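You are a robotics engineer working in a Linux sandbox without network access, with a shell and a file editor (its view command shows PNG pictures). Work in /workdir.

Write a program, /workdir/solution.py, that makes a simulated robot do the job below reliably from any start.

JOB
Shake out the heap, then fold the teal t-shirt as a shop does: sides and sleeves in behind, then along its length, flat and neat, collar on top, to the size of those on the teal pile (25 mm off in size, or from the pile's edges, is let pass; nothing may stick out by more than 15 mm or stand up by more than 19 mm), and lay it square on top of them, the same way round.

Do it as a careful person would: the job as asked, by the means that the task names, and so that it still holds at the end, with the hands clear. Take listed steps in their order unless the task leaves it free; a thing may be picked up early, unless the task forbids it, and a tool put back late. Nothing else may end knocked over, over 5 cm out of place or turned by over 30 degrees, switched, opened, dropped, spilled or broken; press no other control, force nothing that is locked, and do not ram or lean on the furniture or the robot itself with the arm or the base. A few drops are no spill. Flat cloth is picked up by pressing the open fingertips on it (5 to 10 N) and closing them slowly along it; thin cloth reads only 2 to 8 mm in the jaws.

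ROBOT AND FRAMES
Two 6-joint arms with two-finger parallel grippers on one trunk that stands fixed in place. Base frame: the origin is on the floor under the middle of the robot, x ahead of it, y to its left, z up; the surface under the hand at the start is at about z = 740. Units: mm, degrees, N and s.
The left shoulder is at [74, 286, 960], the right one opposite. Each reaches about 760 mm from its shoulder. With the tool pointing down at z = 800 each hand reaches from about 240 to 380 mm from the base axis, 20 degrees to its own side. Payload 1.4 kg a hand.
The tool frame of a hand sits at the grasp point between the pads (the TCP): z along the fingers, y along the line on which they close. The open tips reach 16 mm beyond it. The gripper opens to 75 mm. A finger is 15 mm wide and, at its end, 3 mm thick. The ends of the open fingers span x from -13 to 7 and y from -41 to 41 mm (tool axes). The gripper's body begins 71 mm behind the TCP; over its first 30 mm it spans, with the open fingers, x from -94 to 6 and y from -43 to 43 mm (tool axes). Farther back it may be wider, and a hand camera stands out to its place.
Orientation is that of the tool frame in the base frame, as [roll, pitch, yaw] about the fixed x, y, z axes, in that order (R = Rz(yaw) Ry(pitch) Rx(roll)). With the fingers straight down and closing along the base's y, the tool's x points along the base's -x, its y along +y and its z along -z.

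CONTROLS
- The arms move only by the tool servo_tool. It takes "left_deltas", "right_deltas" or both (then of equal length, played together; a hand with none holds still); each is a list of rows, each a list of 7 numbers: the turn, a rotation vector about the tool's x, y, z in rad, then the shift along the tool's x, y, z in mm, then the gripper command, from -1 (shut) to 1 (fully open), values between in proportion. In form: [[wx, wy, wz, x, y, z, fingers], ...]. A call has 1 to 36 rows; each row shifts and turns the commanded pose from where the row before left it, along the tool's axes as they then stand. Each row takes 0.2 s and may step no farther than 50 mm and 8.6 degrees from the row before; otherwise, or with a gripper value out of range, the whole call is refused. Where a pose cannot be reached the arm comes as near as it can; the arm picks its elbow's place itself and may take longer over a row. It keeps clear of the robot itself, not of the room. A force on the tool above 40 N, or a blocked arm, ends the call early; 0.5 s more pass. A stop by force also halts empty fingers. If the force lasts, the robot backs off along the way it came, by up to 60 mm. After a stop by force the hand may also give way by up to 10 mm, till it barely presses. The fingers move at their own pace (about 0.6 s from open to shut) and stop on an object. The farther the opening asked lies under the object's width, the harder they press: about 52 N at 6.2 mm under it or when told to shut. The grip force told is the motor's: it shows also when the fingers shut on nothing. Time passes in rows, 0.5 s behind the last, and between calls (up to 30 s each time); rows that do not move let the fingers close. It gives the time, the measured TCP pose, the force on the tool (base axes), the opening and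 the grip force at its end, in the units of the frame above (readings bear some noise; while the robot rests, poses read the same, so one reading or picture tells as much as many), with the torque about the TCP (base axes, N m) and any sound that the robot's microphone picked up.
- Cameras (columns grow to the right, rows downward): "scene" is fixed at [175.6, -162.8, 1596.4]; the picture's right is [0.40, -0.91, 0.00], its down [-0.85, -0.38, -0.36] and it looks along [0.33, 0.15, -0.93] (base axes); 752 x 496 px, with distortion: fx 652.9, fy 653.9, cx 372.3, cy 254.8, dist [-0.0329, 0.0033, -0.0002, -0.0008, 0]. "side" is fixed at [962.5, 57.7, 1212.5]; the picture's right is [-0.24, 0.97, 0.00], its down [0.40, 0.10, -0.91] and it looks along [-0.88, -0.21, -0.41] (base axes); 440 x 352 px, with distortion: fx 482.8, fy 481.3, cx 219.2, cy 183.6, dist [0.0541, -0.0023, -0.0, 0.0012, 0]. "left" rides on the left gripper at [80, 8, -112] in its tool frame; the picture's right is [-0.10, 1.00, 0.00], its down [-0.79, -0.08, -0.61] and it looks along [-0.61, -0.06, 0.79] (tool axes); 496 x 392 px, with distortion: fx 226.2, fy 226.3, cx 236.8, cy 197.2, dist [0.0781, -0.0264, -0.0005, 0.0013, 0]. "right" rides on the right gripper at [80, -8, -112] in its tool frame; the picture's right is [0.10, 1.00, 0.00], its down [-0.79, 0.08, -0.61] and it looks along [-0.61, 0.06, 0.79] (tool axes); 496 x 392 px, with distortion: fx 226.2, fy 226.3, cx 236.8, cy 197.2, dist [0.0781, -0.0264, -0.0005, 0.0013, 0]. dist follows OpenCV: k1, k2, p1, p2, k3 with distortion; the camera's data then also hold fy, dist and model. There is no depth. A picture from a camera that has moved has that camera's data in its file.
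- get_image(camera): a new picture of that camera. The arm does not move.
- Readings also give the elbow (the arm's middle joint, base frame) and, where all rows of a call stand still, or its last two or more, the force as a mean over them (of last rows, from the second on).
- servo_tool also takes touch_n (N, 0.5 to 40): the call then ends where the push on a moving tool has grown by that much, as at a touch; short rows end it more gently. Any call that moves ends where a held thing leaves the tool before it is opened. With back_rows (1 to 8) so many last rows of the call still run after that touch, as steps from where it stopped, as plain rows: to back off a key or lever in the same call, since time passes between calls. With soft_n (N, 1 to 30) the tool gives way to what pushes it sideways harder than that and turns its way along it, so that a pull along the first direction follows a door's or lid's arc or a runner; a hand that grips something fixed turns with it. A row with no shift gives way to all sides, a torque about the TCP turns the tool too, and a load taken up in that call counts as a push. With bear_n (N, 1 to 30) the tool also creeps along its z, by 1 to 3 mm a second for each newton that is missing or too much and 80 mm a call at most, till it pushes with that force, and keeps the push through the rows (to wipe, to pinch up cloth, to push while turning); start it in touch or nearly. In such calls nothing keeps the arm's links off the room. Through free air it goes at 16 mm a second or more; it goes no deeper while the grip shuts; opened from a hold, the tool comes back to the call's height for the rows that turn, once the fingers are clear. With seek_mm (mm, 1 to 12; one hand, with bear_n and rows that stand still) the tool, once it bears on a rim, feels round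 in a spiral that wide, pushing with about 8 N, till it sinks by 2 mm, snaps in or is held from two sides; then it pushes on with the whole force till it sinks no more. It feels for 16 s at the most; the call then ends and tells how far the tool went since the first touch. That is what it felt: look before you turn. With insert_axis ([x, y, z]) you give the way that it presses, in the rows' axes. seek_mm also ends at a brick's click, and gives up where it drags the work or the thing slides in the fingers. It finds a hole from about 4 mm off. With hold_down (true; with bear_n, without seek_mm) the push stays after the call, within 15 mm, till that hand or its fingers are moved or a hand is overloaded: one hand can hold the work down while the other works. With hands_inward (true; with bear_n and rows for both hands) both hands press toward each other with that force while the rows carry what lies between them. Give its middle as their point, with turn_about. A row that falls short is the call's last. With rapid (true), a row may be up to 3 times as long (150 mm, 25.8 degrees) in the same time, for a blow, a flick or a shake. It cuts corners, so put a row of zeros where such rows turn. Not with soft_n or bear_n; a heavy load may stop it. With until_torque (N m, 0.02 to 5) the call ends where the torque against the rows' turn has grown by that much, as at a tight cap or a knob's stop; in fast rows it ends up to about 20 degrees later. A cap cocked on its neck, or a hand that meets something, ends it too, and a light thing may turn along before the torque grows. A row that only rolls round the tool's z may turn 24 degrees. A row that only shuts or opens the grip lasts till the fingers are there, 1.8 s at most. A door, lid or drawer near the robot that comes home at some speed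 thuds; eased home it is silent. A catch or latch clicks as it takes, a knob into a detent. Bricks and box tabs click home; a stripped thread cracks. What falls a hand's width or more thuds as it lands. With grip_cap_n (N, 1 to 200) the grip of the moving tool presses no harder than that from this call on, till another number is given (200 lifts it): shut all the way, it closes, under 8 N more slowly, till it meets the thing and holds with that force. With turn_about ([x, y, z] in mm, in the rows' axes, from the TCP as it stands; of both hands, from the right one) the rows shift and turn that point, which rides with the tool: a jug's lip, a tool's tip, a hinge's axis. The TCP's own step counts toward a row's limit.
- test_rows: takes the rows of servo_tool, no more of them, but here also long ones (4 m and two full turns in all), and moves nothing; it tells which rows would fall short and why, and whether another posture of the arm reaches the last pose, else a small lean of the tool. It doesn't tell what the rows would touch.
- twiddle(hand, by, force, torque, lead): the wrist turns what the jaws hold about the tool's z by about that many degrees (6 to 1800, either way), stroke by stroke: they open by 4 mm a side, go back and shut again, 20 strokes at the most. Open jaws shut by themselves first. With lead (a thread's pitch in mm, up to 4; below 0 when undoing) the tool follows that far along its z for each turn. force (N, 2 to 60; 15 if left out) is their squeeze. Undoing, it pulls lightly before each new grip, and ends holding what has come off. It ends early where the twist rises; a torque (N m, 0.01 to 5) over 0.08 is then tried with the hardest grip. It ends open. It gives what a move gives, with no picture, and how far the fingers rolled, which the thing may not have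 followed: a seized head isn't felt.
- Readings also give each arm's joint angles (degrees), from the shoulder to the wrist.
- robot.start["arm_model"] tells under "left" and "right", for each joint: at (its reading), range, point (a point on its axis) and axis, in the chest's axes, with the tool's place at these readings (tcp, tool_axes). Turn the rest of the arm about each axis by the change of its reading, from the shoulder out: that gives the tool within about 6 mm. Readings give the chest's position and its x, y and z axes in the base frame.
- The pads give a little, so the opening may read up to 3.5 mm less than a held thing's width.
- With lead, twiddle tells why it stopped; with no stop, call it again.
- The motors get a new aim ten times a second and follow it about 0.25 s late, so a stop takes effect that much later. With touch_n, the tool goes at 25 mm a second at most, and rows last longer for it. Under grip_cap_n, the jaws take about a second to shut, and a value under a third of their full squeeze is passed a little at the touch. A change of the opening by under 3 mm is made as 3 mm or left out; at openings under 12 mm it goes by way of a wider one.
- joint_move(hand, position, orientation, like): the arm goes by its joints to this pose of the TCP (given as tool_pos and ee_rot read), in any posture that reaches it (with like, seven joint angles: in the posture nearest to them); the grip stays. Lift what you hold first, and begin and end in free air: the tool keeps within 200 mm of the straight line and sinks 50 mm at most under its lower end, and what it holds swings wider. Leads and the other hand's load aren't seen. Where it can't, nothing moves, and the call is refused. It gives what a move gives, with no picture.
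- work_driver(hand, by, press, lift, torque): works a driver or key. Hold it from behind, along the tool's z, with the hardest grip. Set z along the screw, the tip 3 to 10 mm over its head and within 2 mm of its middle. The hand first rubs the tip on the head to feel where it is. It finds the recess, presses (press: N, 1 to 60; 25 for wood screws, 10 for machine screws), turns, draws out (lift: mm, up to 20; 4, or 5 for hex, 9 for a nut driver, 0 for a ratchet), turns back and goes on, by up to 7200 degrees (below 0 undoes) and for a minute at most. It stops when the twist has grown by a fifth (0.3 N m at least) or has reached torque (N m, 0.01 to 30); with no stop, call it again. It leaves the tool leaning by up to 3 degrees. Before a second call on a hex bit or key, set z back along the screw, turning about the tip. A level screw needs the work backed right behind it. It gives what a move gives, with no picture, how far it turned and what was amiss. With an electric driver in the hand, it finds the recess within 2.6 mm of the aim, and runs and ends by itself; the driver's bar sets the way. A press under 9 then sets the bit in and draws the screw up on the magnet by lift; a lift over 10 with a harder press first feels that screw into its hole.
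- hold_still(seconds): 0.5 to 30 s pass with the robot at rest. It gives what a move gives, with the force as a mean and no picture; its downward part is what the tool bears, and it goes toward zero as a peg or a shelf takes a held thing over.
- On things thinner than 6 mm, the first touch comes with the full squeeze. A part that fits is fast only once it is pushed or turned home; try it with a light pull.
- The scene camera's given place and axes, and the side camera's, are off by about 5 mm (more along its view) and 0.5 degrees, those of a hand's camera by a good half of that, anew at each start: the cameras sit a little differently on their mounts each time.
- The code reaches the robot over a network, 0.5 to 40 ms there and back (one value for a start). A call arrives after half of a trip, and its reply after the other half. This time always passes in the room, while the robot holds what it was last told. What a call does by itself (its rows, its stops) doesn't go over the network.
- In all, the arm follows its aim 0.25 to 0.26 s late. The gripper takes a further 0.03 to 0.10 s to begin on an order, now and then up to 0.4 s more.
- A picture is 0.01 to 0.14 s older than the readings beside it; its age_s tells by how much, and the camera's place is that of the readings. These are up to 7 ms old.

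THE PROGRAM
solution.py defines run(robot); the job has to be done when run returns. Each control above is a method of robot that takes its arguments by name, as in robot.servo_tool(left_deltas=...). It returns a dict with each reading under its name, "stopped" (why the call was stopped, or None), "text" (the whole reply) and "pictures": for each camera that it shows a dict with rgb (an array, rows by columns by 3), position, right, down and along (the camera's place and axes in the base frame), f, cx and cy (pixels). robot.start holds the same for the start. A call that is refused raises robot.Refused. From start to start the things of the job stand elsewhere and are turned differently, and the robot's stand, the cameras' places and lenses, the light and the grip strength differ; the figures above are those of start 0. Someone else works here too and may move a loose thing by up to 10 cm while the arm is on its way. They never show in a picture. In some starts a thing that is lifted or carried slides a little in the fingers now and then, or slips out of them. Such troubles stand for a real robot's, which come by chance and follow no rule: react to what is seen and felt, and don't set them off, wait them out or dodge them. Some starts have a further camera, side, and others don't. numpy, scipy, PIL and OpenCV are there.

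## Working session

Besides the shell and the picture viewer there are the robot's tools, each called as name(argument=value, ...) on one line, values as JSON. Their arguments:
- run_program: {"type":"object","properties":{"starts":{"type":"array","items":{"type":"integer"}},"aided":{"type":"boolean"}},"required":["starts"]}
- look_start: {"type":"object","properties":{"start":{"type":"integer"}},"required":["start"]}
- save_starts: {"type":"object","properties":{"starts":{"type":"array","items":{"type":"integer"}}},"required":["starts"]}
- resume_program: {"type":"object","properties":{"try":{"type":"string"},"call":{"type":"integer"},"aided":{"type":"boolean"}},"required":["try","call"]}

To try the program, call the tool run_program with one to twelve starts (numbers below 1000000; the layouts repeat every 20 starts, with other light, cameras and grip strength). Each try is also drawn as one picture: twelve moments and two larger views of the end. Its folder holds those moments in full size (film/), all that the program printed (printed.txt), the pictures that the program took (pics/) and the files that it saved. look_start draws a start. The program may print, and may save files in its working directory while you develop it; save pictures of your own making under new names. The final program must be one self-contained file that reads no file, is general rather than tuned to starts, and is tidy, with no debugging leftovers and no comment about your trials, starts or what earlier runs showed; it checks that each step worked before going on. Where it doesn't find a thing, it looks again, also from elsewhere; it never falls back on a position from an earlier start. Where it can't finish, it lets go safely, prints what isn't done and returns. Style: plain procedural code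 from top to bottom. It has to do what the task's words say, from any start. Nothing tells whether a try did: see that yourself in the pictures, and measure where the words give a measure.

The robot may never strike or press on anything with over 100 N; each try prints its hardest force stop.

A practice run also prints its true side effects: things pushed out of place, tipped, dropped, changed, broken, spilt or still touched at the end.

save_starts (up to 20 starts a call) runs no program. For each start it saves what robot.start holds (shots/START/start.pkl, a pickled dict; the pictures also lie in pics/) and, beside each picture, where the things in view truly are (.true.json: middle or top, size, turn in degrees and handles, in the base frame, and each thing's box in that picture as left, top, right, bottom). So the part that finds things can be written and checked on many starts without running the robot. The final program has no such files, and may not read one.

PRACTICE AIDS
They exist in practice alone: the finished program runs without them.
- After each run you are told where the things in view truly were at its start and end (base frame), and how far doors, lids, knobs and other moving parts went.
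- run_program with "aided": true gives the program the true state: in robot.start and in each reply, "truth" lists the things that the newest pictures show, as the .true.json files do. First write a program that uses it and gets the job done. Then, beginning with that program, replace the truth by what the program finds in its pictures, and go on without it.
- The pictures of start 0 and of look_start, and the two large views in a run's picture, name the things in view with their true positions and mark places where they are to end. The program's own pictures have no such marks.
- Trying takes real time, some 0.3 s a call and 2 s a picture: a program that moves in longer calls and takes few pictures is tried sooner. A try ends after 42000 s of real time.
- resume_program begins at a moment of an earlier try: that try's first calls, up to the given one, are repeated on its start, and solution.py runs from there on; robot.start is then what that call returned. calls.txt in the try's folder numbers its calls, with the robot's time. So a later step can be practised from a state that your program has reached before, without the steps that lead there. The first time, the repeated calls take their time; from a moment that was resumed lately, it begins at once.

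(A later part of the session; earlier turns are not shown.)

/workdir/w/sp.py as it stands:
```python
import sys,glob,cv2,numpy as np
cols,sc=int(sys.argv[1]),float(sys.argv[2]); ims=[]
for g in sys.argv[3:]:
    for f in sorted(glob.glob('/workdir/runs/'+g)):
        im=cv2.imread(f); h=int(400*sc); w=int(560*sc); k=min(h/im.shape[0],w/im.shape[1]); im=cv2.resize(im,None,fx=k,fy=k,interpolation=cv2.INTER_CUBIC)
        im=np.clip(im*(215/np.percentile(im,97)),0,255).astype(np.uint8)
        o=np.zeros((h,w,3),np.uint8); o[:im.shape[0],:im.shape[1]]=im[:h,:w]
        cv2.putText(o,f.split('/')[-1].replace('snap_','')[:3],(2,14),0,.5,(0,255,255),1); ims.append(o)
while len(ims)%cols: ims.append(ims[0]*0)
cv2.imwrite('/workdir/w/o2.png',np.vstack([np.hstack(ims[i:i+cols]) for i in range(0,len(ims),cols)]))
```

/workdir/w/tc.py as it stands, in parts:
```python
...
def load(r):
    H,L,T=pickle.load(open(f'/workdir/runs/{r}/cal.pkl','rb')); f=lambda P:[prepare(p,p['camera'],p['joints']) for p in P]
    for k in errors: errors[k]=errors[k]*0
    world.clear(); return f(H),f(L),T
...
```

View /workdir/runs/086_start203/film.png

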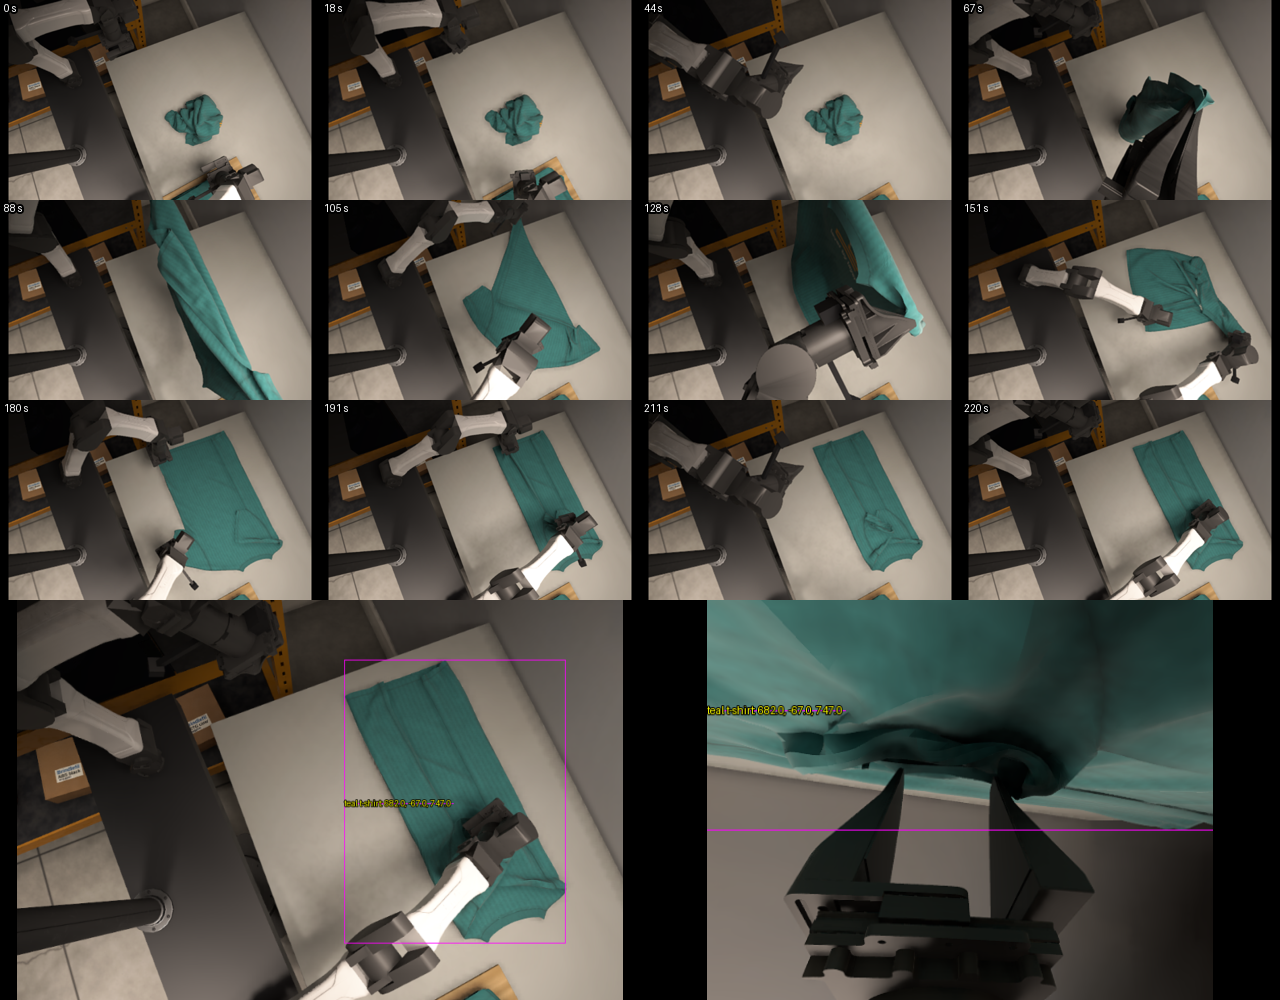

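```bash
cd /workdir; cat runs/086_start203/log.txt | cut -c1-200 | tail -90; cd w; python3 sp.py 4 0.62 '086_start203/snap_*scene.png'; cat devrun.py | head -120
```

```text
#117 2r 170.4s 9R  |l 468,166,1040 e-3,-3,6 F-3,-0,0 w0.0 |r 352,-116,1106 e0,-1,6 F0,0,0 w0.0
#120 5r 174.1s 15R  |l 372,86,1206 e2,-4,1 F-1,3,-2 w0.0 |r 442,-520,1093 e-2,0,5 F-2,1,-2 w0.0
#123 3r 176.4s 8R  |l 335,260,1116 e1,-1,5 F1,1,0 w0.0 |r 336,-304,1115 e-1,-4,4 F1,-0,2 w0.0
#124 1r 177.2s 0  |l 334,262,1111 e0,0,-0 F1,-1,2 w0.0 |r 335,-304,1115 e-2,-4,4 F0,-0,2 w0.0
#125 1r 177.9s 0  |l 334,262,1111 e0,0,-0 F0,-1,1 w0.0 |r 337,-301,1112 e-0,-1,1 F0,-0,1 w0.0
LOOK 125
    T [[457, 307, 742], [752, 268, 747], [632, -263, 751], [322, -206, 741]] neck [659, -367, 742] open 0.78 top 780.0
inspect [682.6 296.2  -3.5] 1.0 [690.3 284.5  -2.9] 0.9111111111111111
print 0.0
fold [(161.0, -100), (153.0, -500)] slack [ 0.5 13. ] [682.6 296.2  -2.2]
#126 3r 180.5s 7R  |l 451,295,827 e0,-0,4 F-1,-1,1 w41.2 |r 321,-205,827 e2,3,2 F1,-0,1 w41.2
#127 4r 181.4s 2  |l 452,294,776 e2,-1,5 F-2,1,1 w41.2 |r 319,-206,776 e0,2,3 F-0,0,1 w41.2
#128 17r 182.7s 4  |l 454,296,756 e9,-0,14 F-0,-1,9 w40.9 |r 322,-207,758 e6,3,11 F-2,0,8 w41.2
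#129 17r 183.7s 1  |l 464,295,756 e20,-1,15 F1,0,6 w2.2 |r 333,-205,758 e16,5,11 F-1,-0,8 w2.2
strip [684.7 299.3  -3.3] [684.7 299.3  -3.3]
#130 16r 184.6s 2  |l 467,297,766 e1,-1,4 F-2,0,1 w2.2 |r 335,-206,766 e1,1,3 F-2,-1,2 w2.2
    T [[468, 308, 750], [749, 270, 747], [632, -263, 751], [335, -209, 749]] neck [659, -367, 742] open 0.77 top 780.0
#131 28r 186.4s 6  |l 504,295,827 e-1,0,2 F-3,0,1 w2.2 |r 424,-211,909 e-1,-0,2 F-4,-2,-0 w2.2
    T [[506, 306, 811], [749, 270, 747], [632, -263, 751], [423, -215, 891]] neck [659, -367, 742] open 0.7 top 906.0
#134 21r 187.7s 3  |l 544,292,838 e-0,-1,3 F-6,0,0 w2.2 |r 515,-216,932 e-1,1,2 F-6,-2,-1 w2.2
    T [[546, 303, 822], [749, 270, 747], [632, -263, 751], [515, -219, 915]] neck [659, -367, 742] open 0.6 top 931.0
#137 22r 189.2s 4  |l 583,291,833 e-0,-1,5 F-6,0,-1 w2.2 |r 600,-220,910 e-4,3,2 F-7,-1,-1 w2.2
    T [[585, 301, 816], [749, 270, 747], [632, -263, 751], [602, -223, 893]] neck [659, -367, 742] open 0.57 top 911.0
#140 25r 190.8s 4  |l 608,291,799 e-3,0,-6 F1,-1,-0 w2.2 |r 665,-228,851 e-3,-2,2 F-8,-1,-0 w2.2
    T [[611, 300, 781], [749, 270, 747], [631, -263, 750], [671, -235, 836]] neck [659, -367, 742] open 0.55 top 854.0
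#143 26r 192.3s 4  |l 619,290,777 e-1,1,4 F-6,1,0 w2.2 |r 690,-226,777 e-1,-1,7 F-4,-2,0 w2.2
    T [[623, 302, 760], [749, 270, 747], [631, -264, 745], [696, -237, 763]] neck [659, -367, 742] open 0.55 top 779.0
#146 18r 193.4s 1  |l 619,290,777 e-1,1,4 F-4,0,0 w41.2 |r 692,-225,778 e1,-1,8 F-6,-1,2 w41.2
#147 30r 196.0s 10  |l 662,289,946 e1,-1,-6 F2,-0,-1 w41.2 |r 716,-226,939 e2,-2,-8 F6,1,1 w41.2
#148 4r 198.1s 8R  |l 337,262,1115 e3,0,3 F2,0,2 w41.2 |r 341,-300,1114 e4,-0,3 F2,-0,3 w41.2
MARK fold_second_side 148 20:12:17
    T [[641, 297, 756], [749, 270, 747], [633, -263, 745], [705, -232, 760]] neck [660, -368, 742] open 0.55 top 779.0
    board [399.0, -601.0, 744.0] 2.0 [ 398.2 -603.6    2.1]
#151 2r 199.8s 5R  |r 573,-232,899 e-3,-1,-3 F-3,-1,-0 w0.0
#153 1r 200.8s 2R  |r 661,-227,903 e-1,5,4 F-7,-0,-1 w0.0
#155 2r 202.2s 3R  |r 661,-111,898 e-1,2,0 F-6,-1,-1 w0.0
#157 1r 203.2s 2R  |r 575,-116,889 e-1,-3,-12 F3,0,-0 w0.0
#159 2r 205.0s 6R  |r 339,-301,1108 e2,-1,-3 F-0,0,2 w0.0
PEEK 159
    T [[641, 297, 756], [749, 270, 747], [633, -263, 745], [705, -232, 760]] neck [660, -368, 742] open 0.55 top 779.0
#160 3r 207.4s 9R  |l 467,169,1035 e-4,-0,1 F-2,-0,0 w0.0 |r 349,-113,1102 e-2,2,3 F1,1,1 w0.0
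#163 4r 211.0s 15R  |l 372,87,1200 e3,-3,-5 F1,1,-1 w0.0 |r 442,-519,1089 e-2,1,1 F-4,0,-4 w0.0
#166 3r 213.3s 8R  |l 335,262,1110 e0,1,-1 F3,-1,3 w0.0 |r 338,-302,1112 e1,-2,1 F0,-1,1 w0.0
LOOK 166
    T [[641, 297, 756], [749, 270, 747], [633, -263, 745], [705, -232, 760]] neck [660, -368, 742] open 0.55 top 779.0
strip [692.9 303.3  -2.3]
#167 2r 215.1s 5R  |r 591,-184,849 e7,-3,6 F1,2,1 w56.4
#168 1r 216.1s 2  |r 589,-183,801 e5,-2,10 F-2,-1,1 w56.4
#169 1r 217.0s 2  |r 589,-182,777 e5,-1,9 F-0,-0,0 w56.4
[ 594.1 -178.9  766.4]
#170 15r 218.4s 4  |r 646,-164,775 e3,-1,6 F4,1,0 w56.4
[ 652.3 -160.3  765.9]
    T [[641, 297, 756], [749, 270, 747], [633, -263, 745], [706, -230, 760]] neck [660, -368, 742] open 0.55 top 779.0
#173 25r 219.8s 4  |r 702,-146,774 e1,-2,7 F0,1,-0 w56.4
[ 710.4 -142.1  767.3]
    T [[641, 297, 756], [749, 270, 747], [637, -261, 745], [717, -225, 762]] neck [663, -368, 742] open 0.54 top 777.0
Traceback (most recent call last):
  File "solution.py", line 41, in run
    carry({'right':[at_height(a+(b-a)*k,TABLE_Z+20)]},{'right':h},20,3); print(tip_of('right',True)); snap(('side','scene')); R.T()
    ~~~~~^^^^^^^^^^^^^^^^^^^^^^^^^^^^^^^^^^^^^^^^^^^^^^^^^^^^^^^^^^^^^^
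  File "/workdir/w/parts/c_hands.py", line 91, in carry
    routes[hand] = postures(hand, tips, turns[1:], firmness, (heading, tilt))
                   ~~~~~~~~^^^^^^^^^^^^^^^^^^^^^^^^^^^^^^^^^^^^^^^^^^^^^^^^^^
  File "/workdir/w/parts/c_hands.py", line 67, in postures
    raise Trouble(f"the {hand} hand cannot reach {np.round(tip)}")
a_motion.Trouble: the right hand cannot reach [ 740. -130.  760.]
import sys,os,pickle,time,traceback,glob
sys.path.insert(0,'/workdir/w'); sys.path.insert(0,'/workdir/w/parts')
import numpy as np, devlog, importlib
import a_motion as c
np.set_printoptions(precision=1,suppress=True,linewidth=200,legacy='1.25')
MODS=[importlib.import_module(os.path.basename(f)[:-3]) for f in sorted(glob.glob('/workdir/w/parts/?_*.py'))]
def setall(name,v):
    for m in MODS:
        if hasattr(m,name): setattr(m,name,v)
from b_see import *
KEEP=('rgb','position','right','down','along','f','fy','cx','cy','dist','camera','joints')
R=None
def begin(r,resume=None):
    global R
    MODS[2].devrun=MODS[3].devrun=sys.modules[__name__]; devlog.quiet(); R=devlog.Tap(r,c); setall('robot',R); readings.update(r.start)
    os.makedirs('st',exist_ok=True); R.hook=lambda:dump(f'st/{R.n}.pkl')
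    look0=MODS[1].look
    def look(*a,**k):
        P=look0(*a,**k)
        pickle.dump(([{k:p[k] for k in KEEP} for p in P],dict(world),dict(errors),dict(R.truth)),open(f'look_{R.n:03d}.pkl','wb'))
        print('LOOK',R.n); R.T(); return P
    setall('look',look)
    peek0=MODS[2].peek
    def peek(*a,**k):
        P=peek0(*a,**k)
        pickle.dump(([{k:p[k] for k in KEEP} for p in P],dict(world),dict(errors),dict(R.truth)),open(f'look_{R.n:03d}.pkl','wb'))
        print('PEEK',R.n); R.T(); return P
    setall('peek',peek)
    cal0=MODS[1].calibrate
    def calibrate(high,low,nudge):
        pickle.dump(([{k:p[k] for k in KEEP} for p in high],[{k:p[k] for k in KEEP} for p in low],dict(R.truth)),open('cal.pkl','wb')); s=cal0(high,low,nudge); print('CALSHARE',s)
        b=R.truth.get('shirt board'); print('CAL',world,errors,b and world['board']-[*b['centre'][:2],b['yaw']+90]); return s
    setall('calibrate',calibrate)
    if resume:
        S=pickle.load(open(resume,'rb')); aim.update(S['aim']); world.update(S['world']); errors.update(S['errors']); holding.update(S['holding']); rolls.update(S.get('rolls',{})); R.n=S['n']; R.truth.update(S['truth']); readings.update(S['readings'])
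        return R
    for h in HANDS: aim[h]=[measured(h),None,-1.0]; adopt_measured(h)
    go_to_rest(HANDS,{h:joints_for(h,at_height(aim[h][0],max(aim[h][0][2],1000)),aim[h][1]) for h in HANDS})
    return R
def mark(tag):
    print('MARK',tag,R.n,time.strftime('%H:%M:%S')); R.T(); b=R.truth.get('shirt board')
    if b: print('    board',b['centre'],b['yaw']+90,world.get('board'))
    dump(f'st/{R.n}.pkl'); sys.stdout.flush()
def dump(f):
    pickle.dump(dict(aim=aim,world=world,errors=errors,holding=holding,rolls=rolls,n=R.n,truth=R.truth,readings={k:v for k,v in readings.items() if k not in('pictures','truth')}),open(f,'wb'))
def snap(cams=('side',)):
    for cam in cams:
        try: cv2.imwrite(f'snap_{R.n+1:03d}_{cam}.png',R.get_image(camera=cam)['pictures'][cam]['rgb'][...,::-1])
        except R.Refused: pass
def keep(P):
    pickle.dump(([{k:p[k] for k in KEEP} for p in P],dict(world),dict(errors),dict(R.truth)),open(f'look_{R.n:03d}.pkl','wb')); print('PEEK',R.n); R.T()
def scan(c,hand='left',base=740,xs=(-110,0,110),ys=(-70,70)):
    ch=MODS[2]; P=[]
    for i,y in enumerate(ys):
        for x in xs[::1-2*(i%2)]:
            j,cost=ch.options(hand,np.array([c[0]+x+30,c[1]+y,base+150.]),0,3,lean=-20)
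            sweep({hand:[j[np.unravel_index(cost.argmin(),cost.shape)]]},grip=-1,rest=1); P.append(take_picture(hand))
    ch.retire([hand]); keep(P)
def judge():
    t,p=R.truth.get('teal t-shirt'),R.truth.get('pile')
    pose=np.array([*p['centre'][:2],p['yaw']+90]); f=lambda q:np.r_[local(q[:2],pose),q[2]-787].round().astype(int).tolist()
    print('JUDGE corners',[f(q) for q in t['corners']],'neck',f(t['neck']),'middle',f(t['centre']),'top',t['top_z']-787,'own',[f(q) for q in t['own_corners']],'pile in board',local(pose[:2],world['board']),pose[2]-world['board'][2])
```

View /workdir/w/o2.png

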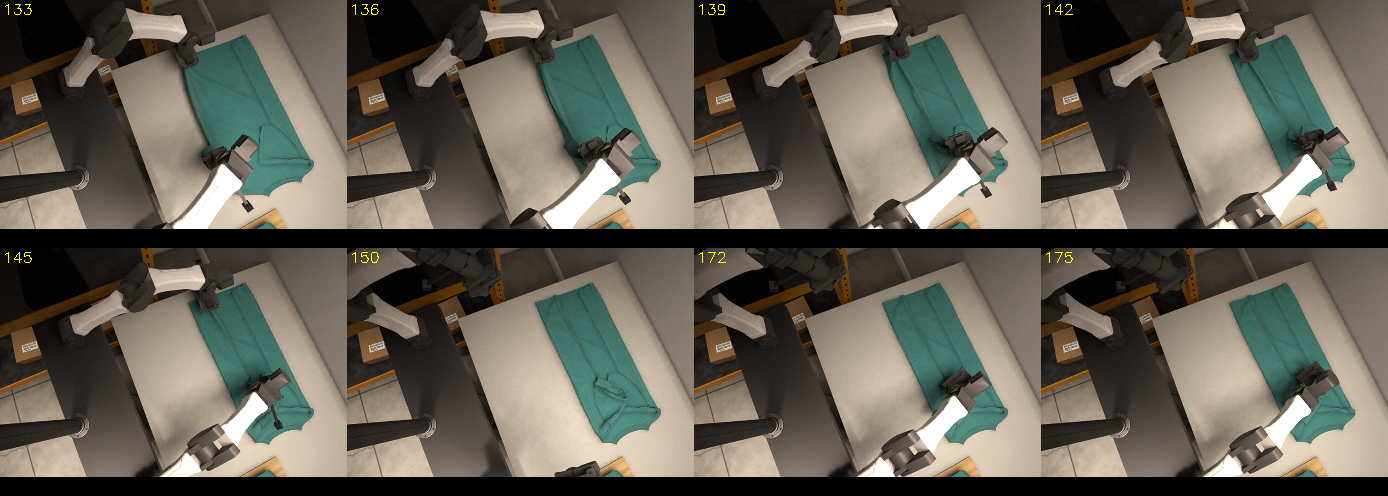

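```bash
cd /workdir; ls -l --time-style=full-iso runs/086_start203/solution.py runs/086_start203/look_125.pkl runs/086_start203/st | head; cat w/hm.py w/lk.py; cd w; python3 - <<'E'
import cv2,numpy as np,glob,pickle
fs=sorted(glob.glob('../runs/086_start203/snap_*side.png'))
ims=[]
for f in fs:
    im=cv2.imread(f); im=cv2.resize(im[190:352,0:260],None,fx=1.9,fy=1.9,interpolation=cv2.INTER_CUBIC); cv2.putText(im,f[-12:-9],(3,15),0,.5,(0,255,255)); ims.append(im)
ims.append(ims[0]*0)
a=np.vstack([np.hstack(ims[i:i+3]) for i in (0,3,6)])
cv2.imwrite('o2.png',a)
P=pickle.load(open('../runs/086_start203/look_159.pkl','rb'))[0]
ims=[cv2.resize(p['rgb'][:260,:,::-1],None,fx=1.5,fy=1.5,interpolation=cv2.INTER_CUBIC) for p in P]
cv2.imwrite('o.png',np.clip(np.vstack([np.hstack(ims[:2]),np.hstack(ims[2:])])*1.4,0,255).astype('uint8'))
E
```

```text
-rw-r--r-- 1 agent agent 2337216 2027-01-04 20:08:08.900857724 +0000 runs/086_start203/look_125.pkl
-rw-r--r-- 1 agent agent    2607 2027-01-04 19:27:23.033316825 +0000 runs/086_start203/solution.py

runs/086_start203/st:
total 248
-rw-r--r-- 1 agent agent 6156 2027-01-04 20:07:55.241549614 +0000 117.pkl
-rw-r--r-- 1 agent agent 6150 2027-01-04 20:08:02.287565274 +0000 120.pkl
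-rw-r--r-- 1 agent agent 6163 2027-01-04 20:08:06.890122596 +0000 123.pkl
-rw-r--r-- 1 agent agent 6158 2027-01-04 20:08:08.034821345 +0000 124.pkl
-rw-r--r-- 1 agent agent 6029 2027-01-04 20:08:08.900700774 +0000 125.pkl
"""hm.py run_start:n,... : height maps"""
from vl import *
def heights(P,base=740,top=66,res=1.25):
    f=chart(P,'teal',base+15); 
    if base<760: f=np.where(inside(MAP_XY,world['board'],BOARD_SIZE,-25),0,f)
    l,n=ndimage.label(f>.5); m=l==1+np.bincount(l.ravel())[1:].argmax(); pts=MAP_XY[m]; lo,hi=pts.min(0)-15,pts.max(0)+15
    G=np.moveaxis(np.mgrid[lo[0]:hi[0]:res,lo[1]:hi[1]:res],0,-1); mask=on_map(m,G)>.5
    for p in P:
        g=np.log(p['rgb'][...,1:].astype(np.float32).mean(2)+8); p['g']=g
    zs=np.arange(0,top,1.5); C=[]
    B=lambda a,s:cv2.GaussianBlur(a,(0,0),s)
    for z in zs:
        V=[]
        for p in P:
            v=in_picture(p,'g',G,base+z); ok=np.isfinite(v); w=(ok&(np.nan_to_num(in_picture(p,'teal',G,base+z))>.8)).astype(np.float32); w=cv2.erode(w,np.ones((3,3))); v=np.nan_to_num(v)*w
            v=(B(v,.8)/(B(w,.8)+1e-6)-B(v,5)/(B(w,5)+1e-6))*w; V.append((v/np.sqrt(B(v*v,4)+2e-5),w))
        s=sum(B(a*b,4) for i,(a,_) in enumerate(V) for b,_ in V[:i]); w=sum(B(a*b,4) for i,(_,a) in enumerate(V) for _,b in V[:i])
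        C.append(1-s/(w+.3))
    C=np.array(C).transpose(1,2,0); C[~mask]=np.minimum(zs/30,1)*.3; T=0
    pen=np.minimum(.03*np.abs(np.subtract.outer(zs,zs)/1.5)**2+.12*(1-np.eye(len(zs))),5).astype(np.float32)*3
    for k in range(4):
        A=np.rot90(C,k).copy()
        for i in range(1,len(A)): m_=(A[i-1][:,None,:]+pen).min(2); A[i]+=m_-m_.min(1,keepdims=True)
        T=T+np.rot90(A,-k)
    H=ndimage.median_filter(zs[T.argmin(2)],7); return G,H*mask,mask
def show(G,H,mask,label):
    im=cv2.applyColorMap((H/60*255).clip(0,255).astype(np.uint8),cv2.COLORMAP_TURBO); im[~mask]=0; im=cv2.resize(im[::-1,::-1],None,fx=1.5,fy=1.5); h=H[::-1,::-1]
    for i in range(20,h.shape[0],24):
        for j in range(20,h.shape[1],24):
            if h[i,j]: cv2.putText(im,'%d'%h[i,j],(int(j*1.5)-7,int(i*1.5)+4),0,.35,(0,0,0))
    cv2.putText(im,label,(4,12),0,.45,(255,255,255)); return im
if __name__=='__main__':
    ims=[]; base=740
    for a in sys.argv[1:]:
        if a.isdigit(): base=int(a); continue
        r,ns=a.split(':'); r,s=r.split('_')
        for n in ns.split(','):
            P,t=load(f'/workdir/runs/{int(r):03d}_start{s}/look_{int(n):03d}.pkl'); G,H,m=heights(P,base)
            ims.append(show(G,H,m,f"{r}_{s}:{n} true {t['teal t-shirt']['top_z']-base:.0f} med {np.median(H[m]):.0f} p99 {np.percentile(H[m],99):.0f}"))
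    h=max(i.shape[0] for i in ims); cv2.imwrite('/workdir/w/o3.png',np.hstack([np.pad(i,((0,h-i.shape[0]),(0,4),(0,0))) for i in ims]))
"""lk.py cols run_start:n ... : maps of looks"""
from vl import *
import os; os.system("rm -f /workdir/w/o.png")
args=sys.argv[1:]; S=1; box=(100,950,-600,600)
if args[0].startswith('-s'): S=int(args.pop(0)[2:])
if args[0].startswith('-b'): box=eval(args.pop(0)[2:])
cols=int(args.pop(0)); ims=[]
for a in args:
    r,ns=a.split(':'); r,s=r.split('_'); d=glob.glob(f'/workdir/runs/{int(r):03d}_start{s}')[0]
    fs=[f'{d}/look_{int(n):03d}.pkl' for n in ns.split(',')] if ns[0]!='>' else [f for f in sorted(glob.glob(d+'/look_*')) if int(f[-7:-4])>int(ns[1:])]
    for f in fs:
        P,t=load(f); m=colour(P,745,S,1.3); truthdots(m,t,S); m=crop(m,*box,S).copy(); cv2.putText(m,f'{r}_{s}:{f[-7:-4]}',(4,14),0,.5,(255,255,0)); ims.append(m)
save('o.png',[ims[i:i+cols] for i in range(0,len(ims),cols)])
```

View /workdir/w/o.png

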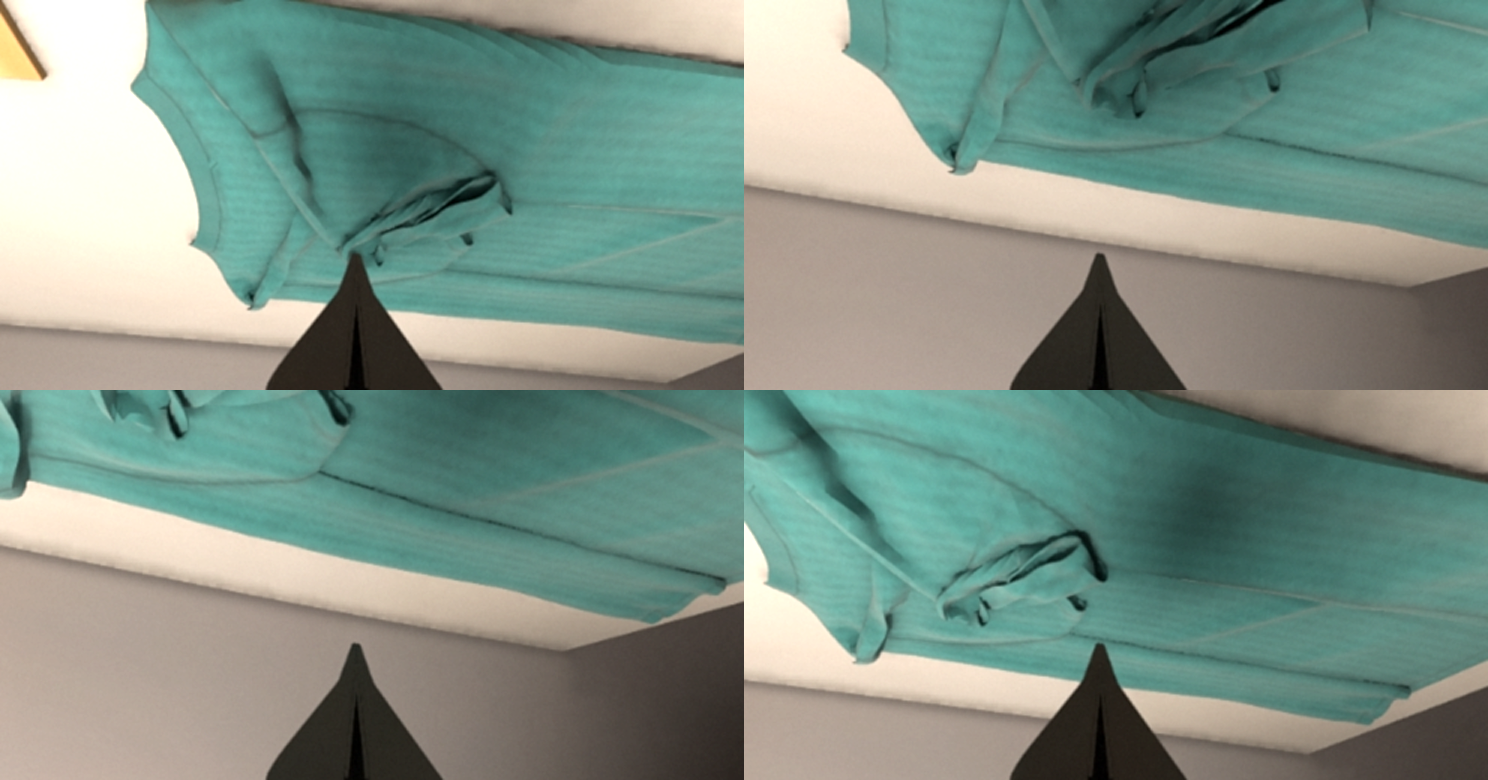

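```bash
cd /workdir; cat w/parts/c_hands.py; cat w/mk.py w/ed.py
```

```text
from b_see import *
# ---------------------------------------------------------------- working with the fingertips

FINGER = 14.0   # from the grasp point to where cloth is held, along the fingers
SLANT = 0.55   # how far off square the board can be pushed
# The hand's camera, body and wrist: where they are on the tool, how far the robot's beam keeps them off, and their girth.
BULKY_PARTS = (((80, 0, -112), (201, 490, 892), 30), ((-44, 0, -100), (252, 540, 1060), 55), ((-44, 0, -166), (0, 0, 0), 55))
SWIVELS, TILTS = np.meshgrid(np.arange(-90, 91, 5.0), np.arange(-51, 124, 3.0), indexing="ij")


def tip_of(hand, read=False):
    """Where the fingertips are told to be, or where they are read to be, corrected."""
    axes = Rotation.from_euler("xyz", readings[hand + "_ee_rot"], degrees=True).as_matrix()
    position, axes = true_pose(hand, joints_for(hand, *((measured(hand), axes) if read else aim[hand][:2])))
    return position + FINGER * axes[:, 2]


def stance(hand):
    """Heading and tilt of the tool, as it is told to be."""
    axes = true_pose(hand, joints_for(hand, *aim[hand][:2]))[1]
    heading = wrap(bearing(axes[:, :2] @ unit(90 + rolls[hand] * SIDE[hand])) - 90)
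    return heading, np.degrees(np.arctan2(axes[:2, 2] @ unit(heading), -axes[2, 2]))


def clear_of_shelf(place, girth):
    """Furniture may stand a hand's width beyond the table's left end."""
    return local(place, world["table"])[..., 1] < TABLE_SIZE[1] / 2 + 60 - girth


def options(hand, tip, heading, firmness=1.0, lean=0, roll=0, finger=FINGER):
    """Joint angles and awkwardness of every stance that puts the fingertips here; inf where none does."""
    axes = tool_axes(heading + SWIVELS, TILTS, -roll * SIDE[hand])
    joints = true_joints(hand, tip - finger * axes[..., 2], axes)
    room = np.minimum(joints - JOINT_LOW, JOINT_HIGH - joints)
    clear = room.min(-1) > 0
    for corner, gap in (((100, 0, -112), 22), ((-94, 0, -71), 18), ((0, 50, -75), -8), ((0, -50, -75), -8)):
        place = at_height(tip, max(tip[2], TABLE_Z + 6)) + axes @ np.subtract(corner, (0, 0, finger))
        clear &= place[..., 2] > gap + np.where(inside(place[..., :2], world["board"], PILE_SIZE, -15), PILE_Z, TABLE_Z)
    tool, axes = pose_for(hand, joints)
    clear &= reach(hand, (tool - axes @ (44.4, 0, 166.2))[..., :2]) > 80   # the wrist keeps off the turntable's axis
    elbow = shoulder(hand)[:2] + np.moveaxis((20 + 324 * unit(joints[..., 1])[1]) * unit(joints[..., 0]), 0, -1)
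    clear &= clear_of_shelf(elbow, 50)
    for part, keep_out, girth in BULKY_PARTS:
        place = tool + axes @ part
        clear &= (np.abs(place) > keep_out).any(-1) & clear_of_shelf(place[..., :2], girth)
    cost = firmness * (SWIVELS / 20) ** 2 + ((TILTS - lean) / (12 if lean else 50)) ** 2
    cost += (np.maximum(0, 10 - room) ** 2).sum(-1) / 60
    return joints, np.where(clear, cost, np.inf)


def awkwardness(hand, tip, heading=0.0, firmness=1.0, lean=0, roll=0):
    return options(hand, tip, heading, firmness, lean, roll)[1].min()


def postures(hand, tips, turns, firmness, start=None):
    """The smoothest and least awkward joint angles along a path of the fingertips; a turn is heading, lean and roll."""
    def change(swivel, tilt):
        return ((SWIVELS - swivel) / 5) ** 2 + ((TILTS - tilt) / 6) ** 2

    totals, choices = [], []
    total = np.zeros(SWIVELS.shape) if start is None else change(start[0] - turns[0][0], start[1])
    steps = -np.add.outer(np.arange(-3, 4) ** 2, (np.arange(-6, 7) / 2) ** 2)
    for tip, (heading, lean, roll) in zip(tips, turns):
        joints, cost = options(hand, tip, heading, firmness, lean, roll)
        total = ndimage.grey_erosion(total, structure=steps, mode="nearest") + cost
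        if not np.isfinite(total.min()):
            raise Trouble(f"the {hand} hand cannot reach {np.round(tip)}")
        totals.append(total)
        choices.append(joints)
    path, onward = [], 0
    for total, joints in zip(totals[::-1], choices[::-1]):
        best = np.unravel_index((total + onward).argmin(), total.shape)
        onward = change(SWIVELS[best], TILTS[best])
        path.append(joints[best])
    return path[::-1]


def carry(paths, headings=None, pace=45, firmness=1.0, lean=0, rolled=()):
    """Moves the fingertips together along lines of points, turning evenly to the given headings and rolls."""
    rolled = rolls | dict(zip(HANDS, rolled))
    corners = {hand: np.array([tip_of(hand), *path], float) for hand, path in paths.items()}
    legs = np.max([np.linalg.norm(np.diff(points, axis=0), axis=1) for points in corners.values()], axis=0)
    turn = max(abs(heading - stance(hand)[0]) for hand, heading in headings.items()) if headings else 0
    counts = np.ceil(np.maximum(legs / pace, turn / 8 * legs / (legs.sum() + 1e-6))).clip(1).astype(int)
    routes = {}
    for hand, points in corners.items():
        tips = np.vstack([np.linspace(a, b, count + 1)[1:] for a, b, count in zip(points, points[1:], counts)])
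        heading, tilt = stance(hand)
        turns = np.linspace((heading, tilt if lean else 0, rolls[hand]),
                            (headings[hand] if headings else heading, lean, rolled[hand]), len(tips) + 1)
        routes[hand] = postures(hand, tips, turns[1:], firmness, (heading, tilt))
    rolls.update(rolled)
    sweep(routes, 140)


def shift(moves, grip=None, rows=1):
    """Small moves of the hands that leave their turn as it is."""
    play({hand: [(aim[hand][0] + np.array(move) * k / rows, aim[hand][1]) for k in range(1, rows + 1)]
          for hand, move in moves.items()}, grip)


def ease_off(hands):
    """Takes the push off hands that press on the table, so that they do not spring aside when they rise."""
    shift({hand: measured(hand) - aim[hand][0] for hand in hands}, rows=2)


def retire(hands):
    """Takes empty hands up and back to where they rest."""
    go_to_rest(hands, {hand: joints_for(hand, *aim[hand][:2]) - (0, 25 * (aim[hand][0][2] < 1000), 0, 0, 0, 0) for hand in hands})


def peek(hand, spot, offsets=(-90, 90)):
    """Pictures of the table before and behind a spot, by the camera of an empty hand."""
    pictures = []
    for offset in offsets:
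        joints, cost = options(hand, at_height(np.add(spot, (offset, 0)), TABLE_Z), 0, 3, finger=320)
        sweep({hand: [joints[np.unravel_index(cost.argmin(), cost.shape)]]}, grip=-1, rest=1)
        pictures.append(take_picture(hand))
    return pictures


def hover(spots, headings, grip, firmness, lean=0, roll=0, height=18):
    """Brings open hands from above to just over their spots."""
    routes = {}
    for hand, spot in spots.items():
        tips = [at_height(spot, TABLE_Z + height + above) for above in (112, 52, 0)]
        routes[hand] = postures(hand, tips, [(headings[hand], lean, roll)] * 3, firmness)
        rolls[hand] = roll
    sweep({hand: route[:2] for hand, route in routes.items()}, grip=grip)
    sweep({hand: route[2:] for hand, route in routes.items()}, pace=30)


def press(spots, force=8):
    """Lowers the fingertips onto their spots till they bear on the table with about this force."""
    unloaded, give, paths = {}, {}, {}
    for hand, spot in spots.items():
        unloaded[hand] = readings[hand + "_contact_force"][2]
        # mm for each newton: the soft arm gives way upward and outward
        give[hand] = at_height(0.55 * unit(bearing(spot - shoulder(hand)[:2])), 1) * reach(hand, spot) ** 2 / 100000
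        touch = aim[hand][0] + at_height(0.7 * (spot - tip_of(hand, read=True)[:2]).clip(-10, 10), TABLE_Z - 4 - tip_of(hand)[2])
        paths[hand] = [(place, aim[hand][1]) for place in ((aim[hand][0] + touch) / 2, touch,
                                                           *(touch - np.outer((0.3, 0.65), force * give[hand])))]
    play(paths)
    excess = {hand: np.clip(readings[hand + "_contact_force"][2] - unloaded[hand] - force, -4, 6) for hand in spots}
    if max(map(abs, excess.values())) > 2:
        shift({hand: excess[hand] * give[hand] for hand in spots})


def pinch(spots, headings, opening=0.4, firmness=1.0, lean=0, least=(1.0, 1.0, 1.0), deeper=(0, 0)):
    """Presses the open fingertips on the cloth and shuts them across the heading.

    Each try has to leave at least so many mm in the jaws; the next one is wider, and deeper in the cloth."""
    hover(spots, headings, opening, firmness, lean)
    for enough in least:
        try:
            press(spots)
        except Trouble:   # a hard first touch has stopped the hands
            press(spots)
        shift(dict.fromkeys(spots, (0, 0, 0)), grip=-1)
        holding.update(hand for hand in spots if readings[hand + "_grip_width"] > enough)
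        spots = {hand: spot + deeper for hand, spot in spots.items() if hand not in holding}
        if not spots:
            return
        opening += 0.1
        shift(dict.fromkeys(spots, (0, 0, 0)), grip=opening)
        shift({hand: (0, 0, TABLE_Z + 35 - tip_of(hand)[2]) for hand in spots}, rows=3)
        shift({hand: at_height(spot - tip_of(hand)[:2], 0) for hand, spot in spots.items()})
    raise Trouble("the fingers did not pick up the cloth")


def let_go(hands):
    """Opens the hands and draws them up."""
    holding.difference_update(hands)
    shift({hand: (0, 0, 0) for hand in hands}, grip=0.1)
    carry({hand: [at_height(tip_of(hand), max(tip_of(hand)[2] + 30, TABLE_Z + 200))] for hand in hands}, pace=40, firmness=0.3)


def gap():
    return np.linalg.norm(tip_of("left", read=True) - tip_of("right", read=True))


def pull_taut():
    """Moves the hands apart till the cloth between them holds them back; gives its length."""
    across = tip_of("left") - tip_of("right")
    across /= np.linalg.norm(across)
    while gap() < 860:
        strain = np.linalg.norm(tip_of("left") - tip_of("right")) - gap()
        if strain > 30:
            return gap()
        carry({hand: [tip_of(hand) + (50 - strain) / 2 * SIDE[hand] * across] for hand in HANDS}, firmness=0.3)
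    raise Trouble("the hands do not hold the same cloth")


def shake(hands, stroke, times=2):
    carry({hand: [tip_of(hand) + np.array(stroke) * out for out in (1, 1, 0, 0) * times] for hand in hands},
          pace=140, firmness=0.3)


def slide(hand, spot, poses, heading, opening):
    """Slides cloth through poses under the fingertips; the spot and the heading are in its own frame."""
    hover({hand: placed(spot, poses[0])}, {hand: poses[0][2] + heading}, opening, 3, height=35)
    carry({hand: [at_height(placed(spot, poses[0]), TABLE_Z - 7)]}, pace=15, firmness=3)
    spot = local(tip_of(hand, read=True)[:2], poses[0])
    carry({hand: [at_height(placed(spot, pose), TABLE_Z - 7) for pose in poses[1:]]}, {hand: poses[-1][2] + heading}, 32, 3)
    shift({hand: at_height(placed(spot, poses[-1]) - tip_of(hand, read=True)[:2], 0)})
    ease_off([hand])
    carry({hand: [tip_of(hand) + z * UP for z in (50, 180)]})
    retire([hand])


def moved(pose, step):
    """A pose shifted along its own axes."""
    return np.array([*placed(step, pose), pose[2]])


def pivoted(pose, pivot, turn):
    """A pose swung about one of its own points till it has this turn."""
    return moved(np.array([*placed(pivot, pose), turn]), np.negative(pivot))


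def push_lines(board, goal):
    """Where a fingertip may start, meet the board's long edge and end, to push it to the goal and turn it on the way."""
    ahead, aside = local(goal[:2], board)
    if abs(aside) < 20 < abs(ahead):   # lengthwise it can only be moved in a zigzag
        ahead, aside = ahead / 2, np.copysign(ahead / 2 / SLANT, -200 - board[1])
    side, turn = np.sign(aside), np.clip(np.radians(goal[2] - board[2]) / abs(aside), -0.0022, 0.0022)
    way = np.array([np.clip(ahead / abs(aside) + side * turn * BOARD_SIZE[1] / 2, -SLANT, SLANT), side])
    contact = -way * (BOARD_SIZE[1] / 2 + 3) + (BOARD_SIZE[1] / 2 * turn * aside / np.expm1(abs(aside) / 215), 0)
    for nearer in range(0, 201, 20):
        yield side, *placed(contact - (nearer, 0) + np.outer([-16, 0, min(abs(aside) + 16, 260 - nearer)], way), board)


def push_board(board, goal):
    """One push with shut fingers; where it can, the hand leans away from the pile."""
    for side, start, contact, end in push_lines(board, goal):
        hand = "left" if start[1] + end[1] > -150 else "right"
        points = (start, start + 6 * unit(bearing(start - shoulder(hand)[:2])), end)
        for heading, lean, roll, most in ((board[2] + 90 * side, 20, -90 * side * SIDE[hand], 3), (board[2], 0, 0, 8)):
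            if all(awkwardness(hand, at_height(point, TABLE_Z), heading, 5, lean, roll) < most for point in points):
                hover({hand: start}, {hand: heading}, -1, 5, lean, roll)
                carry({hand: [at_height(start, TABLE_Z - 5)]}, {hand: heading}, 8, 5, lean)
                z = TABLE_Z - 5 - np.clip(tip_of(hand, read=True)[2] - TABLE_Z - 3, 0, 6)   # or it would ride over the edge
                carry({hand: [at_height(point, z) for point in ((start + contact) / 2, end)]}, {hand: heading}, 15, 5, lean)
                carry({hand: [at_height(end + start - contact, TABLE_Z + z) for z in (10, 190)]}, firmness=3, lean=lean)
                retire([hand])
                return
    raise Trouble("the board's edge is out of reach")


def move_board(goal, good=lambda pose: False):
    """Pushes the board towards a goal till it is seen in a good place."""
    for _ in range(12):
        if good(world["board"]) or np.abs(local(goal[:2], world["board"])).max() <= 20:
            return
        print('board', world["board"], 'goal', goal)
        push_board(world["board"], goal)
        find_board(look())
    raise Trouble("the board would not slide to its place")
"""mk.py try call 'code' | - : driver that resumes (and runs the whole job when begun at a start)"""
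import sys,glob,textwrap
t,n,code=sys.argv[1:4]
if code=='-': code=sys.stdin.read()
st={int(t.split('start')[1]):(max((f for f in glob.glob(f'/workdir/runs/{t}/st/*.pkl') if int(f.split('/')[-1][:-4])<=int(n)),key=lambda f:int(f.split('/')[-1][:-4])),int(n)) for t,n in zip(t.split(','),n.split(','))}
open('/workdir/solution.py','w').write(f'''import sys; sys.path.insert(0,'/workdir/w')
import devrun; from devrun import mark, snap
from d_shirt import *
import d_shirt as d, traceback
def late(): assert time.time()-T0<52*60, 'dev limit'
def scan1(): devrun.scan((430,10))
def scan2(): snap(('scene','side')); devrun.judge(); attempt(check_pile)
ALL=[make_room, take_heap, take_shoulders, take_one_side, fold_second_side, late, swing_round, fold_length, push_away, stack, scan2, put_board_back]
import time; T0=time.time(); so=d.shake_out
def limited(m):
    assert time.time()-T0<{sys.argv[4] if len(sys.argv)>4 else 42}*60, 'dev limit'
    return so(m)
d.shake_out=limited
def steps(*fs):
    for f in fs: adrift.update(HANDS); f(); mark(f.__name__)
def rest(f): steps(*ALL[ALL.index(f):])
def run(r):
    try:
        if r.start['time_s']<0.5:
            devrun.begin(r); find_bearings(); world['home']=world['board']; world['bed']=choose_bed(); print(world['bed']); mark('cal')
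            while not (attempt(*ALL[:8]) and insist(push_away) and insist(stack) and attempt(scan2) and insist(put_board_back)) and time.time()-T0<40*60: pass
            return
        NO=devrun.devlog.startno(); st,n={st}[NO]; R=devrun.begin(r,st); R.n=n
{textwrap.indent(code,' '*8)}
    except Exception: traceback.print_exc(file=sys.stdout)
''')
import re
def sub(f,a,b,n=1):
    s=open(f).read(); assert s.count(a)>=1,(f,a); open(f,'w').write(s.replace(a,b) if n==0 else s.replace(a,b,n))
def fn(f,name,text):
    s=open(f).read(); m=re.search(r'^def %s\(.*?(\n\n\n|\Z)'%name,s,flags=re.S|re.M); assert m,(f,name)
    open(f,'w').write(s[:m.start()]+(text.strip('\n')+('\n\n\n' if m.end()<len(s) else '\n') if text else '')+s[m.end():])
A,B,C,D=['/workdir/w/parts/'+n+'.py' for n in('a_motion','b_see','c_hands','d_shirt')]
```

```bash
cd /workdir; cat w/parts/a_motion.py
```

```text
import re
from contextlib import suppress

import cv2
import numpy as np
from scipy import ndimage
from scipy.optimize import least_squares
from scipy.spatial.transform import Rotation

TABLE_Z = 740.0
HANDS = ("left", "right")
SIDE = {"left": 1.0, "right": -1.0}
UP = np.array([0.0, 0.0, 1.0])

# Joint ranges that are used (turntable, shoulder, elbow, wrist pitch, wrist yaw, roll).
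JOINT_LOW = np.array([-100, -80, 27, -84, -80, -115.0])
JOINT_HIGH = np.array([100, 112, 160, 85, 80, 115.0])
REST = {"left": (-8, -10, 85, 75, 0, 0), "right": (0, -10, 85, 75, 0, 0)}

robot = None
aim = {}        # hand -> [position, rotation, grip], as last commanded
readings = {}   # the newest readings
rolls = dict.fromkeys(HANDS, 0.0)   # how far each hand is rolled about its fingers, camera inward
holding = set()   # the hands that hold cloth
adrift = set()   # the hands whose commanded pose is only roughly known
# How things truly stand against their readings. For a hand: the six joints' offsets (degrees) and the
# arm's shift (mm); then, for every camera, its turn (degrees) and shift (mm) on its mount.
errors = {"left": np.zeros(15), "right": np.zeros(15), "scene": np.zeros(6)}


class Trouble(Exception):
    """A step did not work; the hands let go and the job is looked at anew."""


# ---------------------------------------------------------------- arm geometry

def unit(degrees):
    return np.array([np.cos(np.radians(degrees)), np.sin(np.radians(degrees))])


def bearing(v):
    return np.degrees(np.arctan2(v[1], v[0]))


def wrap(degrees):
    return (degrees + 180) % 360 - 180


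def at_height(xy, z):
    return np.array([xy[0], xy[1], z], float)


def shoulder(hand):
    return np.array([60.0, 300.0 * SIDE[hand], 960.0])


def reach(hand, spot):
    return np.linalg.norm(spot - shoulder(hand)[:2], axis=-1)


def tool_axes(heading, tilt, roll=0):
    """Fingers down, swung up by tilt towards heading; but for a roll, the jaws close level and across it."""
    h, t = np.broadcast_arrays(np.radians(heading), np.radians(tilt))
    z = np.stack([np.sin(t) * np.cos(h), np.sin(t) * np.sin(h), -np.cos(t)], -1)
    y = np.stack([-np.sin(h), np.cos(h), np.zeros(h.shape)], -1)
    return np.stack([np.cross(y, z), y, z], -1) @ Rotation.from_euler("z", roll, degrees=True).as_matrix()


def joints_for(hand, position, axes):
    """Joint angles for one pose, or for a stack of poses."""
    x, z = axes[..., 0], axes[..., 2]
    wrist = position - 166.2 * z - 44.4 * x - shoulder(hand)
    turn = np.arctan2(wrist[..., 1], wrist[..., 0])
    out = np.stack([np.cos(turn), np.sin(turn), np.zeros(turn.shape)], -1)
    yaw = np.arcsin(np.clip((z * np.cross(UP, out)).sum(-1), -1, 1))
    pitch = (np.arctan2((z * out).sum(-1), z[..., 2]) + np.pi / 2) % (2 * np.pi) - np.pi / 2
    r = np.hypot(wrist[..., 0], wrist[..., 1]) - 20 - 74 * np.sin(pitch)
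    h = wrist[..., 2] - 74 * np.cos(pitch)
    bend = np.arccos(np.clip((r * r + h * h - 264 ** 2 - 252.3 ** 2) / (2 * 264 * 252.3), -1, 1))
    lift = np.arctan2(r, h) - np.arctan2(252.3 * np.sin(bend), 264 + 252.3 * np.cos(bend))
    elbow = bend + np.radians(13.76)
    x0 = np.cos(pitch)[..., None] * out - np.sin(pitch)[..., None] * UP
    roll = np.arctan2((x * np.cross(z, x0)).sum(-1), (x * x0).sum(-1))
    return np.degrees(np.stack([turn, lift, elbow, pitch - lift - elbow, yaw, roll], -1))


def pose_for(hand, joints):
    """The pose for one set of joint angles, or for a stack of them."""
    turn, lift, elbow, wrist_pitch, yaw, roll = np.split(np.radians(joints), 6, -1)
    out = np.cos(turn) * (1, 0, 0) + np.sin(turn) * (0, 1, 0)
    pitch = lift + elbow + wrist_pitch
    upper, fore, last, x0 = (np.sin(a) * out + np.cos(a) * UP
                             for a in (lift, lift + elbow - np.radians(13.76), pitch, pitch + np.pi / 2))
    wrist = shoulder(hand) + 20 * out + 264 * upper + 252.3 * fore + 74 * last
    z = np.cos(yaw) * last + np.sin(yaw) * np.cross(UP, out)
    x = np.cos(roll) * x0 + np.sin(roll) * np.cross(z, x0)
    return wrist + 166.2 * z + 44.4 * x, np.stack([x, np.cross(z, x), z], -1)


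def arm_shift(hand, error):
    """The arms are set up so that the joints' offsets do not move a hand that points down straight ahead."""
    ahead = np.array([0, 20, 108, 52, 0, 0.0])
    return error[6:9] + pose_for(hand, ahead)[0] - pose_for(hand, ahead + error[:6])[0]


def true_pose(hand, joints, error=None):
    error = errors[hand] if error is None else error
    position, axes = pose_for(hand, joints + error[:6])
    return position + arm_shift(hand, error), axes


def true_joints(hand, position, axes):
    """The joint readings at which the tool truly has this pose."""
    return joints_for(hand, position - arm_shift(hand, errors[hand]), axes) - errors[hand][:6]


# ---------------------------------------------------------------- moving

def measured(hand):
    return np.array(readings[hand + "_tool_pos"], float)


def adopt_measured(hand, most=np.inf):
    """Takes the measured pose for the commanded one, which has strayed by so many mm at most."""
    stray = measured(hand) - aim[hand][0]
    aim[hand][0] = aim[hand][0] + stray * min(1, most / (np.linalg.norm(stray) + 1e-6))
    aim[hand][1] = Rotation.from_euler("xyz", readings[hand + "_ee_rot"], degrees=True).as_matrix()
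    adrift.add(hand)


def play(poses, grip=None):
    """Runs the hands through their poses, one a row, and checks that they got there."""
    done = 0
    while done < len(next(iter(poses.values()))):
        deltas = {}
        for hand, path in poses.items():
            rows = []
            for position, axes in path[done:done + 36]:
                last_position, last_axes, last_grip = aim[hand]
                aim[hand] = [position, axes, last_grip if grip is None or hand in holding else grip]
                rows.append([*Rotation.from_matrix(last_axes.T @ axes).as_rotvec(),
                             *(last_axes.T @ (position - last_position)), aim[hand][2]])
            deltas[hand + "_deltas"] = np.array(rows, float).tolist()
        steps = np.vstack(list(deltas.values()))
        rapid = bool(np.linalg.norm(steps[:, 3:6], axis=1).max() > 49
                     or np.linalg.norm(steps[:, :3], axis=1).max() > np.radians(8.4))
        reply = robot.servo_tool(rapid=rapid, **deltas)
        readings.update(reply)
        short = re.findall(r"(\w+) hand out of reach\D*(\d+).*?short by (\d+)", reply["text"])
        done += int(short[0][1]) if short else len(rows)   # a row that falls short is the call's last
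        for hand, path in poses.items():
            aim[hand][:2] = path[done - 1]
        missed = max(np.linalg.norm(measured(hand) - aim[hand][0]) for hand in poses)
        for hand, _, distance in short:
            adopt_measured(hand, int(distance))
        if reply["stopped"] or missed > (40 if short else 100):
            for hand in poses:
                adopt_measured(hand)
            raise Trouble(reply["stopped"] or "an arm fell short of its aim")
        for hand in sorted(holding):
            if readings[hand + "_grip_width"] < 0.5:
                holding.discard(hand)
                raise Trouble(f"the {hand} hand has lost the cloth")


def sweep(routes, pace=100, grip=None, rest=0):
    """Moves the hands together through lists of joint angles, at most pace mm a row."""
    current = {hand: joints_for(hand, *aim[hand][:2]) for hand in routes}
    poses = {hand: [] for hand in routes}
    for leg in zip(*routes.values()):
        goal = dict(zip(routes, np.array(leg, float)))
        count = 1
        for hand in routes:
            samples = [pose_for(hand, q) for q in np.linspace(current[hand], goal[hand], 7)]
            for (p0, r0), (p1, r1) in zip(samples, samples[1:]):
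                turn = np.degrees(Rotation.from_matrix(r0.T @ r1).magnitude())
                count = max(count, int(np.ceil(6 * max(np.linalg.norm(p1 - p0) / pace, turn / 20))))
        for hand in routes:
            poses[hand] += [pose_for(hand, q) for q in np.linspace(current[hand], goal[hand], count + 1)[1:]]
        current = goal
    play({hand: path + path[-1:] * rest for hand, path in poses.items()}, grip)


def go_to_rest(hands, via=None):
    """Takes empty hands to where they rest; there a commanded pose that has strayed is set anew."""
    sweep({hand: [via[hand], REST[hand]] if via else [REST[hand]] for hand in hands})
    for hand in sorted(adrift.intersection(hands)):
        position, axes = aim[hand][:2]
        readings.update(robot.joint_move(hand=hand, position=position.tolist(),
                                         orientation=Rotation.from_matrix(axes).as_euler("xyz", degrees=True).tolist()))
        adrift.discard(hand)
```

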